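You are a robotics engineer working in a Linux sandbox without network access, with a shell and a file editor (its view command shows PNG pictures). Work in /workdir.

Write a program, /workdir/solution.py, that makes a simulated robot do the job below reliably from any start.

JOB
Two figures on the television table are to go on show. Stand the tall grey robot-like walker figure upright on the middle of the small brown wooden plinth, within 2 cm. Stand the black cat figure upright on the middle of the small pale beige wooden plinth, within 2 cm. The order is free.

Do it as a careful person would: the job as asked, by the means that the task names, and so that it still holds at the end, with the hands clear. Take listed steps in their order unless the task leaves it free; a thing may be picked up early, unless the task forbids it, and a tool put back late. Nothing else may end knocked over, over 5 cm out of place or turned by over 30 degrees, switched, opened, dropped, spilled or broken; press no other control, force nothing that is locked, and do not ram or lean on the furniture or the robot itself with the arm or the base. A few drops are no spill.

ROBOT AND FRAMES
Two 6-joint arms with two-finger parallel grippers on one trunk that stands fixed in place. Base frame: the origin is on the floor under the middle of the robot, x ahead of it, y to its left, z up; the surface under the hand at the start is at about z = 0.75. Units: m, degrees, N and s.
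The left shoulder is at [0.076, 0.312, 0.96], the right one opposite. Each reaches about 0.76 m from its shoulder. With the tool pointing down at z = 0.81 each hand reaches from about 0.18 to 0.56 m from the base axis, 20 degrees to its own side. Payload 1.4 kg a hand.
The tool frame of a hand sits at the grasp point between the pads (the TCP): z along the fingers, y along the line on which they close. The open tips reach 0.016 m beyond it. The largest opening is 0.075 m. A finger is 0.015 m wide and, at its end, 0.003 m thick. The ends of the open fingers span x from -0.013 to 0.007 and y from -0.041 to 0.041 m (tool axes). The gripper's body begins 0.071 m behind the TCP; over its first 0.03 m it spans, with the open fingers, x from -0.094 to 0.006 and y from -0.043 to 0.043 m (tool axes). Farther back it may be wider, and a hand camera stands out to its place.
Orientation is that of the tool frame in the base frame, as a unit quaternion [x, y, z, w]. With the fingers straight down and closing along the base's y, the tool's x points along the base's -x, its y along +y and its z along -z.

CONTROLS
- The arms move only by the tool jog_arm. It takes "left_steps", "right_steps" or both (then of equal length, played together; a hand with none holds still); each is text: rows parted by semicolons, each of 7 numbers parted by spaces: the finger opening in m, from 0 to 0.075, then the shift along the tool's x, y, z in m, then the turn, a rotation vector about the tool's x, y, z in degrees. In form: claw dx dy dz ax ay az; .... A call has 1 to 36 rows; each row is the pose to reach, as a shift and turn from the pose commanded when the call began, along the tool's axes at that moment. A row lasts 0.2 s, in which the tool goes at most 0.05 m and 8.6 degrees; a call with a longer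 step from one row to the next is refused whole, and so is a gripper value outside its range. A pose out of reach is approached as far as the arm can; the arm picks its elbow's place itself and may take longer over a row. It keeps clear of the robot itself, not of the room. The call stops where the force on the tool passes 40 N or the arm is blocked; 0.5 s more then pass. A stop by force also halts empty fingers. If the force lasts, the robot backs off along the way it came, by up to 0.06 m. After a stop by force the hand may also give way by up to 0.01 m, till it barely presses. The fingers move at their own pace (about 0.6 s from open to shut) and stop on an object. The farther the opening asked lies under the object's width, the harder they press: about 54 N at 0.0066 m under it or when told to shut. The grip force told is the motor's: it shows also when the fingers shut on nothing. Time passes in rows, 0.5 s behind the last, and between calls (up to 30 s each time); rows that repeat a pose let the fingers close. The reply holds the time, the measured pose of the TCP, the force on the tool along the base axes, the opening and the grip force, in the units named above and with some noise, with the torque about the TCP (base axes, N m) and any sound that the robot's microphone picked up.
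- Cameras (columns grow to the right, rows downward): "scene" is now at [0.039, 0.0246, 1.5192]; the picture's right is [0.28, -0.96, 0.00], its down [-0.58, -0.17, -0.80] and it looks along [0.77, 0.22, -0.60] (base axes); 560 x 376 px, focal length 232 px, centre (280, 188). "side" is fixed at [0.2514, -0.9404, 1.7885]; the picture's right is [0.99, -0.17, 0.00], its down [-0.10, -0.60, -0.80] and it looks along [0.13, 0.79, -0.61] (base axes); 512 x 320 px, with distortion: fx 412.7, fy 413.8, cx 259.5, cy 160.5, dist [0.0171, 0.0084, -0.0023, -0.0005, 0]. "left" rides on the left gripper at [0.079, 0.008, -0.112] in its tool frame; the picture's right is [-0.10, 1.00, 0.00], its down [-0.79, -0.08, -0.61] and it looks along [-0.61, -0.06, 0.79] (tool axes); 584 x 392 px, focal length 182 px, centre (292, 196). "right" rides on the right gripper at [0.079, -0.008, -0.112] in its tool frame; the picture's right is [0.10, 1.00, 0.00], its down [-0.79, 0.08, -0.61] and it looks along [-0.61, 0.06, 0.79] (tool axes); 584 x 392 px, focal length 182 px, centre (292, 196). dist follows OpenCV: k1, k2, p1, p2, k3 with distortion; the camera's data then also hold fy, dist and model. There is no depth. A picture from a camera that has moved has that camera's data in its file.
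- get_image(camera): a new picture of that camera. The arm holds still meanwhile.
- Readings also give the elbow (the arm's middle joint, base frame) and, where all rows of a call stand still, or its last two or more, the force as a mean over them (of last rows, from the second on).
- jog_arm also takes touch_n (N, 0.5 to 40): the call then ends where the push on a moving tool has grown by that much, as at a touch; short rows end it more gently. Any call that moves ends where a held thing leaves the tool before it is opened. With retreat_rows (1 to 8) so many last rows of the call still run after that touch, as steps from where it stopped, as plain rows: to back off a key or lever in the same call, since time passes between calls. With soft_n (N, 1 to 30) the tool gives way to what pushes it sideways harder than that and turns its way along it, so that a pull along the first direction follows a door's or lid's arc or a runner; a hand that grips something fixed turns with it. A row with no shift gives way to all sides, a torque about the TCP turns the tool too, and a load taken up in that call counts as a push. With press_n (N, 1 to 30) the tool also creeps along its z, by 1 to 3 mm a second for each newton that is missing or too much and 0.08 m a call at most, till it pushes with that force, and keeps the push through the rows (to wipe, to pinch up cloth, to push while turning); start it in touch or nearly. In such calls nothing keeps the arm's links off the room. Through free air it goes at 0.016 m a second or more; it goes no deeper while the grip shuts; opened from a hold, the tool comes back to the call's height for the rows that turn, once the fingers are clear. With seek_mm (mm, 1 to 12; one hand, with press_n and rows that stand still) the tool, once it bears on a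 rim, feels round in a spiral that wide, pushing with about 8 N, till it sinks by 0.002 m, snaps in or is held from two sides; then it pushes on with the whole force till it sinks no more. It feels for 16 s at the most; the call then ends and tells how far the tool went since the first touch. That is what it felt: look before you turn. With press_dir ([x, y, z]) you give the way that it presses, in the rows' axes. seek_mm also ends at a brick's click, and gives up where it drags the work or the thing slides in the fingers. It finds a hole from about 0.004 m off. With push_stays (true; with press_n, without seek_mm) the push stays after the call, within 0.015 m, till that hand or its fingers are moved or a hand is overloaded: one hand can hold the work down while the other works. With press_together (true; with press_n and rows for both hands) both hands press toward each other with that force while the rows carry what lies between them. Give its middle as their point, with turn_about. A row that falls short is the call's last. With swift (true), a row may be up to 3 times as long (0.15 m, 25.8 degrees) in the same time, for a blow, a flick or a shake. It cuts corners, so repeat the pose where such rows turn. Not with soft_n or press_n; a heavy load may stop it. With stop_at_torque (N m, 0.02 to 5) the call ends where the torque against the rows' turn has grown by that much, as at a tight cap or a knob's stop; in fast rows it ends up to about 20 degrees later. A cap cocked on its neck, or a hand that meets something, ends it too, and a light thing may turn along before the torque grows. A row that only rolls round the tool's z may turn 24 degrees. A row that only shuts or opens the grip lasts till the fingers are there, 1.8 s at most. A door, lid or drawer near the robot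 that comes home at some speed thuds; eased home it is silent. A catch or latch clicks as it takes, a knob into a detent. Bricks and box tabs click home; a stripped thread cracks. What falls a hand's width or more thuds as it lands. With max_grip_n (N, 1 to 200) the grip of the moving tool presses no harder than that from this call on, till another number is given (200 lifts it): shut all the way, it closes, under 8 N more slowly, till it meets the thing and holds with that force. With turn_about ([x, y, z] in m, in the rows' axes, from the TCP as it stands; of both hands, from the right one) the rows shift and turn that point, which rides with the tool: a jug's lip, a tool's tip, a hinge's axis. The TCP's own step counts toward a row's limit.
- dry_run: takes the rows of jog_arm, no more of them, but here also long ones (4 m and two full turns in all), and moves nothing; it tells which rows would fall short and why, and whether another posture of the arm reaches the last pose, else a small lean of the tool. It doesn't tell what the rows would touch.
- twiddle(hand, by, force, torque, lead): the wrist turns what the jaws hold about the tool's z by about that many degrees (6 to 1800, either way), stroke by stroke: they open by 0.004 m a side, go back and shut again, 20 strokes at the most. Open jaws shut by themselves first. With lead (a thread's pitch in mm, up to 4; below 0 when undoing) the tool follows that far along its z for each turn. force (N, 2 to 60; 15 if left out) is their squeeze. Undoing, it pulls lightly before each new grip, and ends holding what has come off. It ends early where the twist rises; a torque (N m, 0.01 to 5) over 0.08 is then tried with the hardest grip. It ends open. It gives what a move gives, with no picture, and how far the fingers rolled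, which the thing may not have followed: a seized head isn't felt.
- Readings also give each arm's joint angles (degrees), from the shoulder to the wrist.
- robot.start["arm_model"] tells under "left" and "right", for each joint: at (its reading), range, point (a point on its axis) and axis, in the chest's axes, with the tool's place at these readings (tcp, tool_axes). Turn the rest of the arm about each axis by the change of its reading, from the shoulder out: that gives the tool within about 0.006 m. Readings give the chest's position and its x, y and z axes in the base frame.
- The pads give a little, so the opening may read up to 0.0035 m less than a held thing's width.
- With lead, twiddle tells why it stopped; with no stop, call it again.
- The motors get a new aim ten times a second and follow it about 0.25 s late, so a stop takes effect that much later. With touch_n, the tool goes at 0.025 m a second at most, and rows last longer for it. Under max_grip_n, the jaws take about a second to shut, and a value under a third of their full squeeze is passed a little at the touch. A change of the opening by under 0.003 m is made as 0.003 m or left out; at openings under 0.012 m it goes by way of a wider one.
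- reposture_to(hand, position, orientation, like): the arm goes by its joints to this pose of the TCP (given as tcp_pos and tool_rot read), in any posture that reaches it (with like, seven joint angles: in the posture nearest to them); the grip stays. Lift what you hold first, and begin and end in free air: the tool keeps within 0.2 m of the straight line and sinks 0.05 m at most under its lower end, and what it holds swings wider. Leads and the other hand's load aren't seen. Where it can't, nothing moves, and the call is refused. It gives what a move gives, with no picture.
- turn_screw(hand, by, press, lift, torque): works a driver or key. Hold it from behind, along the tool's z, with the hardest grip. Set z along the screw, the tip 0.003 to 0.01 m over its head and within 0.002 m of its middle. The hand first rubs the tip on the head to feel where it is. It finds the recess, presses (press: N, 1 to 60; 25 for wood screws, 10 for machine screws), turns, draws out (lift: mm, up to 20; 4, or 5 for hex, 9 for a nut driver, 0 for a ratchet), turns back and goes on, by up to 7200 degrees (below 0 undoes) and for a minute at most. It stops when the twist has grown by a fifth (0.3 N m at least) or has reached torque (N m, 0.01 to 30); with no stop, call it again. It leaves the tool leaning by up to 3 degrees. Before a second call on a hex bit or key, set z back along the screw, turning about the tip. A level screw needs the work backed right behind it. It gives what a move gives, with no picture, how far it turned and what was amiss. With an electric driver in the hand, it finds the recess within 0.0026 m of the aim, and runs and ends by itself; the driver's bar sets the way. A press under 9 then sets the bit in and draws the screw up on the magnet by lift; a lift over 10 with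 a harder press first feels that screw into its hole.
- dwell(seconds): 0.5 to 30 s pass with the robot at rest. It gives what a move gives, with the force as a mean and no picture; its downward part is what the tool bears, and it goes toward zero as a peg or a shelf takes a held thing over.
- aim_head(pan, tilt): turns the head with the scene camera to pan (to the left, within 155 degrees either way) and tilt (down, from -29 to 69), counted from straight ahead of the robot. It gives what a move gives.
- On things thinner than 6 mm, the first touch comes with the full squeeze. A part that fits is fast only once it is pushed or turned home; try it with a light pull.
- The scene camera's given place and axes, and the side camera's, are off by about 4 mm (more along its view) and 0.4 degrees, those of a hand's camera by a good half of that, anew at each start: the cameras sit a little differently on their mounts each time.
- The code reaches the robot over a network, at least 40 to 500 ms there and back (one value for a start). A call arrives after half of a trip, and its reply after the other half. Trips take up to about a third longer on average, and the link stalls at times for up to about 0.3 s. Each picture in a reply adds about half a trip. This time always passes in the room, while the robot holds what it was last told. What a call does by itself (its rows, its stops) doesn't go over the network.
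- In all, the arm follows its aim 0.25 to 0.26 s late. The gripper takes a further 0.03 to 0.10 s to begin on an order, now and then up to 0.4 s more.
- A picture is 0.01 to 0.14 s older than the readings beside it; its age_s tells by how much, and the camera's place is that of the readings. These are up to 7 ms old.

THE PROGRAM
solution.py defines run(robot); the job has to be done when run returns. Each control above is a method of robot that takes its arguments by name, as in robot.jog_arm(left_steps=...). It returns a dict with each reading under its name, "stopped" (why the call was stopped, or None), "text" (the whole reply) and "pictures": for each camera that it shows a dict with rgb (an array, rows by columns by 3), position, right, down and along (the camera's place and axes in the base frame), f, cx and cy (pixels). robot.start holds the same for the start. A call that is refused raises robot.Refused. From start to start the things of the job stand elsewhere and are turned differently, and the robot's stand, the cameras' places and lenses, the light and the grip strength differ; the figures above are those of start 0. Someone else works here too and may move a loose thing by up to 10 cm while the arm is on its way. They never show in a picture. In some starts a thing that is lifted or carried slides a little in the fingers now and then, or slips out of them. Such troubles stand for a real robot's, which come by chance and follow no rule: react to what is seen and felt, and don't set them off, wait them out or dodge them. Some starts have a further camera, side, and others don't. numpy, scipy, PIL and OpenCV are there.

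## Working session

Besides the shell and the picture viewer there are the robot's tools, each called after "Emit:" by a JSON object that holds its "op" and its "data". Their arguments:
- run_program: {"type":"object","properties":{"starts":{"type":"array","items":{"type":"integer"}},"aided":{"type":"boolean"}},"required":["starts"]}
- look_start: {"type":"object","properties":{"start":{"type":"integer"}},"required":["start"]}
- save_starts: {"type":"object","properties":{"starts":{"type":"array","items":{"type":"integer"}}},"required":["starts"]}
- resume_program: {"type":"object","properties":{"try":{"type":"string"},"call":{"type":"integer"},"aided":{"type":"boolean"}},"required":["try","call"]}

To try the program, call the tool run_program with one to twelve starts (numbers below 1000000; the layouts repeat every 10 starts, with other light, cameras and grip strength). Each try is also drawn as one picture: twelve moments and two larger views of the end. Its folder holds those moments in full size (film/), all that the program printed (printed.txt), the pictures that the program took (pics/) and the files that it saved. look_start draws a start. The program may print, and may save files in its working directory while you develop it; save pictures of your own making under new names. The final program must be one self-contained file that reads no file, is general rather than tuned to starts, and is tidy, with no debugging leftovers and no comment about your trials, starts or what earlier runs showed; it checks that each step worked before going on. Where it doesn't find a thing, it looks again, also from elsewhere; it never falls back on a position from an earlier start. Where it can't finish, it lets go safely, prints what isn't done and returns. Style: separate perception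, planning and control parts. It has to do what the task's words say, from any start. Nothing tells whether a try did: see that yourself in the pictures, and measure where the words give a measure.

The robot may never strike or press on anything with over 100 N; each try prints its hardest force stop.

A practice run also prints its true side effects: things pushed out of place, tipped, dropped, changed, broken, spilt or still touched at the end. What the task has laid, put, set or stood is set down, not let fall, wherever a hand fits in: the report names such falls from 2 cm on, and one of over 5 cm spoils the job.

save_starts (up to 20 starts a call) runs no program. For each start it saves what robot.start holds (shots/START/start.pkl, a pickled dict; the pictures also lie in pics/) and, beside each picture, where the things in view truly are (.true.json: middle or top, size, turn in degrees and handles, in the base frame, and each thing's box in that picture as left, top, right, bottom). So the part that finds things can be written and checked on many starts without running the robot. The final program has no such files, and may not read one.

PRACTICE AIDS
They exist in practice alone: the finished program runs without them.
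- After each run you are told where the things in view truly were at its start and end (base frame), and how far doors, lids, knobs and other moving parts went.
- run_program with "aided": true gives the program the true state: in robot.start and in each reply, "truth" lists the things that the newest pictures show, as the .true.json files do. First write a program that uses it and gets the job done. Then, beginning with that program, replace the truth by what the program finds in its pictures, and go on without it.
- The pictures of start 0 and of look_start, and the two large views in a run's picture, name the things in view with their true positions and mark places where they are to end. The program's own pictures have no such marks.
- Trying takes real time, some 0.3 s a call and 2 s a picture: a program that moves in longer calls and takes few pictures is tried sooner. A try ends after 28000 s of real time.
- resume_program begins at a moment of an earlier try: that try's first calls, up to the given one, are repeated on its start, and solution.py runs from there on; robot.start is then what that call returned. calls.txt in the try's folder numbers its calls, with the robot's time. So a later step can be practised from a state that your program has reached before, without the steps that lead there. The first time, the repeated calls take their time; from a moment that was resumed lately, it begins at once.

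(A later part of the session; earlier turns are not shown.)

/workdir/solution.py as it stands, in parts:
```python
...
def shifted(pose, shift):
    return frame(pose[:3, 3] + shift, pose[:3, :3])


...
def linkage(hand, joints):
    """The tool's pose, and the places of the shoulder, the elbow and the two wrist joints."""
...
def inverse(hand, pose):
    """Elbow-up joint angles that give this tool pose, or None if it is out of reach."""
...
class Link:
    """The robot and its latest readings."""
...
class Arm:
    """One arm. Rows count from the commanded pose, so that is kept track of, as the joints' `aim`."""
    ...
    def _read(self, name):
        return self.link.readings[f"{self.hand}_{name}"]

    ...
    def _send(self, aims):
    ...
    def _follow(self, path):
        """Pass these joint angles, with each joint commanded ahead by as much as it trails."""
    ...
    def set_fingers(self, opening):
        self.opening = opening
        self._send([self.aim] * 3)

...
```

```bash
cd /workdir; grep -v "search l\|search t" runs/012_start0/trace.txt | cut -c1-150 | head -50
```

```text
#2 t4   park (2 calls) left
#5 t9   go (3 calls) right at [367 -299 1020] off [-1 1 -0] 0.2deg J3 85 lag [3 -5 -4 0 3 1] F [-3 -1 -2]
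#7 t13   park (2 calls) right
#9 t15    search cat 1.83/1.00 [566 107] y-19 1.73/1.00 [566 107] y-19 1.35/1.00 [564 103] y11 err [1 1 -0] tilt 0
#9 t15    search walker 2.15/0.74 [682 145] y166 2.13/0.69 [681 145] y-15 2.10/0.70 [682 145] y-16 err [-8 -0 0] tilt 0
#9 t15    search beige plinth 2.99/1.00 [456 78] y-14 0.56/1.00 [529 428] y50 0.45/1.00 [421 296] y0 err [3 1 0] tilt 0
#9 t15    search brown plinth 2.05/1.00 [421 296] y-1 0.52/1.00 [528 428] y51 0.35/1.00 [319 -374] y4 err [1 -4 0] tilt 0
#9 t15 PLAN cat left cost 2.1 pitch 32 az -9
#9 t15 Transfer.take
#11 t26    fit scene cat score 0.69 shown 0.17 at [568 108 955] d [2 1 0] lean 0.0 err [3 2 -0] tilt 0
#11 t26    search cat 0.67/0.17 [566 107] y-5 0.56/0.20 [567 107] y93 err [1 1 -0] tilt 0
#11 t26    fit scene walker score 1.58 shown 0.27 at [682 145 955] d [-0 0 0] lean 0.0 err [-8 -0 0] tilt 0
#11 t26    search walker 1.54/0.26 [682 145] y166 0.44/0.12 [576 95] y73 err [-8 -0 0] tilt 0
#11 t26    fit scene beige plinth score 2.91 shown 1.00 at [456 78 955] d [-0 0 0] lean 0.0 err [3 1 0] tilt 0
#11 t26    fit scene brown plinth score 1.38 shown 1.00 at [422 297 955] d [1 0 0] lean 0.0 err [2 -3 0] tilt 0
#11 t26    search brown plinth 1.39/1.00 [422 297] y-0 1.08/1.00 [423 307] y89 err [2 -3 0] tilt 0
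#13 t30   go (2 calls) left at [470 120 1066] off [0 0 1] 0.1deg J3 101 lag [-3 3 8 -9 -5 -3] F [-1 0 2]
#14 t30    fit scene cat None
#14 t30    search cat 0.56/0.10 [561 98] y-94 err [-4 -8 -0] tilt 0
#14 t30    fit scene walker score 2.23 shown 0.36 at [682 145 955] d [-0 0 0] lean 0.0 err [-8 -0 0] tilt 0
#14 t30    search walker 2.21/0.37 [682 146] y169 2.10/0.34 [684 145] y-17 1.68/0.34 [679 145] y37 err [-8 1 0] tilt 0
#14 t30    fit scene beige plinth score 2.93 shown 1.00 at [456 78 955] d [-0 -0 0] lean 0.0 err [3 1 0] tilt 0
#14 t30    fit scene brown plinth None
#14 t30    search brown plinth []
#15 t30    fit left cat score 1.43 shown 1.00 at [560 105 941] d [-6 -2 -14] lean 4.7 err [-5 -0 -14] tilt 0
#16 t34   go (1 calls) left at [525 118 1049] off [-0 1 -1] 0.5deg J3 89 lag [-0 6 -5 3 2 3] F [-8 4 -4]
#17 t34    fit scene cat score 1.03 shown 0.18 at [567 107 955] d [0 -0 0] lean 0.0 err [1 1 -0] tilt 0
#17 t34    search cat 1.04/0.20 [566 105] y94 0.89/0.21 [567 108] y-89 err [1 -0 -0] tilt 0
#17 t34    fit scene walker score 2.01 shown 0.16 at [682 145 955] d [0 1 0] lean 0.0 err [-8 0 0] tilt 0
#17 t34    search walker 1.17/0.14 [602 109] y5 err [-88 -36 0] tilt 0
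#17 t34    fit scene beige plinth score 3.01 shown 1.00 at [456 78 955] d [0 -0 0] lean 0.0 err [3 1 0] tilt 0
#17 t34    fit scene brown plinth score 1.91 shown 0.41 at [422 306 955] d [1 10 0] lean 0.0 err [2 6 0] tilt 0
#17 t34    search brown plinth 2.33/0.37 [433 308] y-1 0.09/0.63 [491 216] y-20 err [13 8 0] tilt 0
Setback: something was moved.
#19 t39   go (2 calls) left at [446 133 1079] off [-0 -0 0] 0.0deg J3 100 lag [1 -6 7 2 2 2] F [5 -1 4]
#21 t42   go (2 calls) left at [418 141 1150] off [0 1 1] 0.2deg J3 85 lag [2 -5 -2 1 3 5] F [0 2 -4]
#23 t48   park (2 calls) left
#25 t49    search cat 1.69/1.00 [566 107] y-19 1.33/1.00 [565 104] y10 1.07/1.00 [570 114] y-85 err [1 1 -0] tilt 0
#25 t49    search walker 2.11/0.69 [682 145] y-16 2.11/0.70 [682 145] y-15 2.10/0.74 [683 145] y166 err [-8 -0 0] tilt 0
#25 t49    search beige plinth 2.98/1.00 [456 78] y-14 0.55/1.00 [529 428] y50 0.43/1.00 [421 296] y-0 err [3 1 0] tilt 0
#25 t49    search brown plinth 2.08/1.00 [421 296] y0 0.62/1.00 [331 -262] y3 0.51/1.00 [529 428] y50 err [1 -4 0] tilt 0
#25 t49 PLAN cat left cost 2.1 pitch 32 az -9
#25 t49 Transfer.take
#27 t60    fit scene cat score 0.72 shown 0.17 at [568 108 955] d [2 1 0] lean 0.0 err [3 3 -0] tilt 0
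#27 t60    search cat 0.74/0.17 [567 108] y56 0.68/0.17 [567 107] y-12 0.31/0.26 [566 108] y173 err [2 2 -0] tilt 0
#27 t60    fit scene walker score 1.31 shown 0.25 at [682 145 955] d [0 0 0] lean 0.0 err [-8 -0 0] tilt 0
#27 t60    search walker 1.36/0.23 [682 145] y-16 0.80/0.09 [616 117] y130 err [-8 0 0] tilt 0
#27 t60    fit scene beige plinth score 2.89 shown 1.00 at [456 78 955] d [0 0 0] lean 0.0 err [3 1 0] tilt 0
#27 t60    fit scene brown plinth score 1.38 shown 1.00 at [422 297 955] d [1 0 0] lean 0.0 err [2 -3 0] tilt 0
#27 t60    search brown plinth 1.36/1.00 [422 297] y1 1.11/0.98 [432 307] y91 0.34/0.33 [353 397] y3 err [2 -3 0] tilt 0
```

```bash
cd /workdir
cat > dev/ex5.py <<'E'

def run(robot):
    link=Link(robot);arm=Arm(link,'left')
    def show(tag):
        t=[x for x in link.readings['truth'] if x['name']=='walker figure' and x['size'][2]<.2]
        print(tag,link.readings['time_s'],(arm.pose[:3,3]*1000).round(),arm.gap,arm._read('gripper_force'),[(x['centre'],x['tilt'],x['yaw']) for x in t],[link.readings[k] for k in link.readings if 'sound' in k])
    def load(k):
        pose,pts=linkage('left',arm.joints)
        lev=[np.linalg.norm((pose[:3,3]-p)[:2]) for p in pts[:3]]
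        return -k*np.array([0,2.7*lev[0],1.2*lev[1],16*lev[2],0,0])
    try:
        show('start');arm.set_fingers(0);show('shut')
        p=arm.pose
        arm._send([arm.aim+load(k) for k in (.3,.6,.9)]);show('loaded')
        for h in (4,8,12,16,20,24,28,32,36,40,44,44,44,44,44,44,44,44):
            arm._follow([inverse('left',shifted(p,[0,0,h/1000]))]);show(f'up{h}')
            if arm.gap<.01:break
    except Setback as e: print(e);show('end')
E
cat src/[a-f]*.py dev/ex5.py > solution.py
```

```text
(no output)
```

Emit:
{"op": "resume_program", "data": {"try": "012_start1", "call": 113, "aided": true}}

```text
start 1: the program ran to its end; ended at 175 s after 12 calls; force stops 0; side effects: none; picture: runs/013_start1/film.png
truly, at the start (base frame, m): walker figure middle [0.69, -0.055, 1.049], turned -100.0 degrees; plinth middle [0.42, 0.1, 0.966], turned 0.0 degrees; cat figure middle [0.562, -0.116, 1.032], turned 118.0 degrees; plinth middle [0.395, -0.114, 0.966], turned 17.0 degrees; tent card middle [0.525, 0.23, 0.978], turned -35.0 degrees; tent card middle [0.437, 0.49, 0.987], turned -35.0 degrees; sticky note pad middle [0.325, -0.61, 0.753], turned -70.0 degrees; remote control power key middle [0.514, -0.277, 0.976], slid to -0.0 (shut 0.0, open 0.003); walker figure middle [0.398, 0.649, 1.059], turned -70.0 degrees; remote control input key middle [0.551, -0.284, 0.976], slid to -0.0 (shut 0.0, open 0.003); remote control louder key middle [0.585, -0.29, 0.976], slid to -0.0 (shut 0.0, open 0.003); sticky note pad middle [0.322, -0.72, 0.753], turned -115.0 degrees; remote control middle [0.585, -0.29, 0.963], turned 80.0 degrees; remote control quieter key middle [0.619, -0.296, 0.976], slid to -0.0 (shut 0.0, open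 0.003); disc mailer middle [0.455, -0.69, 0.756], turned 2.0 degrees; television middle [0.643, 0.48, 1.266], turned -70.0 degrees
truly, at the end (base frame, m): walker figure middle [0.649, -0.051, 1.049], turned -145.0 degrees; plinth middle [0.42, 0.1, 0.966], turned 0.0 degrees; cat figure middle [0.397, -0.11, 1.054], turned 110.0 degrees; plinth middle [0.395, -0.114, 0.966], turned 17.0 degrees; television speaker middle [0.775, -0.225, 1.057], turned -84.0 degrees; television speaker volume knob middle [0.692, -0.281, 1.09], turned to 135.0 degrees (shut 0.0, open 270.0); remote control quieter key middle [0.619, -0.296, 0.976], slid to -0.0 (shut 0.0, open 0.003); mains cord middle [0.927, 0.022, 0.983]; remote control louder key middle [0.585, -0.29, 0.976], slid to -0.0 (shut 0.0, open 0.003); remote control input key middle [0.551, -0.284, 0.976], slid to -0.0 (shut 0.0, open 0.003); remote control middle [0.585, -0.29, 0.963], turned 80.0 degrees; remote control power key middle [0.514, -0.277, 0.976], slid to -0.0 (shut 0.0, open 0.003); tent card middle [0.525, 0.23, 0.978], turned -35.0 degrees; preview monitor middle [1.05, 0.103, 1.127], turned -82.0 degrees
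truly, parts that move: remote control power key slides from 0 (shut) to 3 (open) mm: -0 at the start, -0 to -0 on the way, -0 at the end; remote control input key slides from 0 (shut) to 3 (open) mm: -0 at the start, -0 to -0 on the way, -0 at the end; remote control louder key slides from 0 (shut) to 3 (open) mm: -0 at the start, -0 to -0 on the way, -0 at the end; remote control quieter key slides from 0 (shut) to 3 (open) mm: -0 at the start, -0 to -0 on the way, -0 at the end; television speaker volume knob turns from 0 (shut) to 270 (open) degrees: 135 at the start, 135 to 135 on the way, 135 at the end
start 159.2 [ 668.  -51. 1137.] 0.0747 0.1 [([0.668, -0.043, 1.049], 0, -105.0)] []
shut 161.0 [ 668.  -52. 1138.] 0.0339 54.9 [([0.668, -0.043, 1.049], 0, -105.0)] []
loaded 162.5 [ 669.  -51. 1141.] 0.0339 54.7 [([0.668, -0.043, 1.049], 0, -105.0)] []
up4 163.5 [ 668.  -52. 1140.] 0.0339 54.9 [([0.667, -0.043, 1.049], 0, -105.0)] []
up8 164.6 [ 669.  -52. 1141.] 0.0339 55.0 [([0.667, -0.043, 1.05], 1, -105.0)] []
up12 165.6 [ 668.  -52. 1149.] 0.0339 54.7 [([0.666, -0.043, 1.058], 1, -104.0)] []
up16 166.7 [ 669.  -51. 1154.] 0.0339 55.2 [([0.666, -0.046, 1.063], 1, -105.0)] []
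up20 167.7 [ 668.  -53. 1158.] 0.0339 55.0 [([0.666, -0.044, 1.067], 1, -105.0)] []
up24 168.8 [ 668.  -52. 1162.] 0.0339 54.6 [([0.666, -0.046, 1.071], 0, -105.0)] []
up28 170.5 [ 668.  -52. 1168.] 0.0324 54.9 [([0.666, -0.044, 1.076], 0, -111.0)] []
up32 171.5 [ 669.  -51. 1170.] 0.0324 54.6 [([0.666, -0.045, 1.078], 0, -112.0)] []
up36 172.6 [ 667.  -53. 1174.] 0.0324 54.7 [([0.666, -0.045, 1.083], 0, -112.0)] []
the left arm stopped: stopped in row 1 (left hand): the held thing left the tool; the commanded pose is now the measured one
end 174.5 [ 668.  -49. 1206.] 0.0 37.8 [([0.649, -0.051, 1.049], 0, -145.0)] []
```

```bash
cd /workdir; sed -i 's/arm.set_fingers(0);/arm.set_fingers(0.027);/; s/if arm.gap<.01:break/if arm.gap<.029:break/' dev/ex5.py; cat src/[a-f]*.py dev/ex5.py > solution.py
```

```text
(no output)
```

Emit:
{"op": "resume_program", "data": {"try": "012_start1", "call": 113, "aided": true}}

```text
start 1: the program ran to its end; ended at 179 s after 17 calls; force stops 0; side effects: figure tall is still touched; picture: runs/014_start1/film.png
truly, at the start (base frame, m): walker figure middle [0.69, -0.055, 1.049], turned -100.0 degrees; plinth middle [0.42, 0.1, 0.966], turned 0.0 degrees; cat figure middle [0.562, -0.116, 1.032], turned 118.0 degrees; plinth middle [0.395, -0.114, 0.966], turned 17.0 degrees; tent card middle [0.525, 0.23, 0.978], turned -35.0 degrees; tent card middle [0.437, 0.49, 0.987], turned -35.0 degrees; sticky note pad middle [0.325, -0.61, 0.753], turned -70.0 degrees; remote control power key middle [0.514, -0.277, 0.976], slid to -0.0 (shut 0.0, open 0.003); walker figure middle [0.398, 0.649, 1.059], turned -70.0 degrees; remote control input key middle [0.551, -0.284, 0.976], slid to -0.0 (shut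 0.0, open 0.003); remote control louder key middle [0.585, -0.29, 0.976], slid to -0.0 (shut 0.0, open 0.003); sticky note pad middle [0.322, -0.72, 0.753], turned -115.0 degrees; remote control middle [0.585, -0.29, 0.963], turned 80.0 degrees; remote control quieter key middle [0.619, -0.296, 0.976], slid to -0.0 (shut 0.0, open 0.003); disc mailer middle [0.455, -0.69, 0.756], turned 2.0 degrees; television middle [0.643, 0.48, 1.266], turned -70.0 degrees
truly, at the end (base frame, m): walker figure middle [0.66, -0.041, 1.06], turned -105.0 degrees; plinth middle [0.42, 0.1, 0.966], turned 0.0 degrees; cat figure middle [0.397, -0.11, 1.054], turned 110.0 degrees; plinth middle [0.395, -0.114, 0.966], turned 17.0 degrees; television speaker middle [0.775, -0.225, 1.057], turned -84.0 degrees; television speaker volume knob middle [0.692, -0.281, 1.09], turned to 135.0 degrees (shut 0.0, open 270.0); remote control quieter key middle [0.619, -0.296, 0.976], slid to -0.0 (shut 0.0, open 0.003); mains cord middle [0.927, 0.022, 0.983]; remote control louder key middle [0.585, -0.29, 0.976], slid to -0.0 (shut 0.0, open 0.003); remote control middle [0.585, -0.29, 0.963], turned 80.0 degrees; remote control input key middle [0.551, -0.284, 0.976], slid to -0.0 (shut 0.0, open 0.003); remote control power key middle [0.514, -0.277, 0.976], slid to -0.0 (shut 0.0, open 0.003); tent card middle [0.525, 0.23, 0.978], turned -35.0 degrees; preview monitor middle [1.05, 0.103, 1.127], turned -82.0 degrees; mains cord middle [1.074, -0.168, 0.986]
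truly, parts that move: remote control power key slides from 0 (shut) to 3 (open) mm: -0 at the start, -0 to -0 on the way, -0 at the end; remote control input key slides from 0 (shut) to 3 (open) mm: -0 at the start, -0 to -0 on the way, -0 at the end; remote control louder key slides from 0 (shut) to 3 (open) mm: -0 at the start, -0 to -0 on the way, -0 at the end; remote control quieter key slides from 0 (shut) to 3 (open) mm: -0 at the start, -0 to -0 on the way, -0 at the end; television speaker volume knob turns from 0 (shut) to 270 (open) degrees: 135 at the start, 135 to 135 on the way, 135 at the end
start 159.2 [ 668.  -51. 1137.] 0.0747 0.1 [([0.668, -0.043, 1.049], 0, -105.0)] []
shut 161.0 [ 668.  -52. 1138.] 0.0339 54.5 [([0.668, -0.043, 1.049], 0, -105.0)] []
loaded 162.7 [ 668.  -52. 1141.] 0.0339 54.3 [([0.668, -0.043, 1.049], 0, -105.0)] []
up4 163.7 [ 668.  -52. 1140.] 0.0339 54.5 [([0.667, -0.043, 1.049], 0, -105.0)] []
up8 164.8 [ 669.  -50. 1141.] 0.0339 54.6 [([0.666, -0.041, 1.05], 2, -104.0)] []
up12 165.8 [ 668.  -53. 1146.] 0.0339 54.3 [([0.667, -0.044, 1.055], 1, -105.0)] []
up16 166.8 [ 669.  -51. 1152.] 0.0339 54.8 [([0.668, -0.043, 1.06], 0, -105.0)] []
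up20 167.9 [ 668.  -52. 1163.] 0.0339 54.6 [([0.667, -0.044, 1.071], 0, -105.0)] []
up24 168.9 [ 668.  -51. 1160.] 0.0339 54.2 [([0.666, -0.042, 1.07], 1, -104.0)] []
up28 170.0 [ 669.  -52. 1164.] 0.0339 54.7 [([0.666, -0.044, 1.073], 1, -105.0)] []
up32 171.0 [ 668.  -50. 1173.] 0.0339 54.4 [([0.667, -0.044, 1.082], 0, -105.0)] []
up36 172.0 [ 668.  -53. 1175.] 0.0339 54.5 [([0.667, -0.045, 1.084], 0, -105.0)] []
up40 173.1 [ 668.  -52. 1179.] 0.0339 54.2 [([0.667, -0.044, 1.088], 0, -105.0)] []
up44 174.1 [ 668.  -53. 1182.] 0.0339 54.2 [([0.666, -0.045, 1.091], 1, -105.0)] []
up44 175.2 [ 670.  -50. 1182.] 0.0339 55.1 [([0.668, -0.043, 1.09], 0, -104.0)] []
up44 176.4 [ 669.  -53. 1179.] 0.0339 54.3 [([0.667, -0.044, 1.087], 1, -105.0)] []
up44 177.4 [ 670.  -52. 1180.] 0.0339 54.4 [([0.667, -0.045, 1.087], 1, -105.0)] []
the left arm stopped: stopped in row 1 (left hand): the arm was blocked; the commanded pose is now the measured one
end 179.1 [ 669.  -53. 1150.] 0.0339 54.7 [([0.66, -0.041, 1.06], 6, -105.0)] []
```

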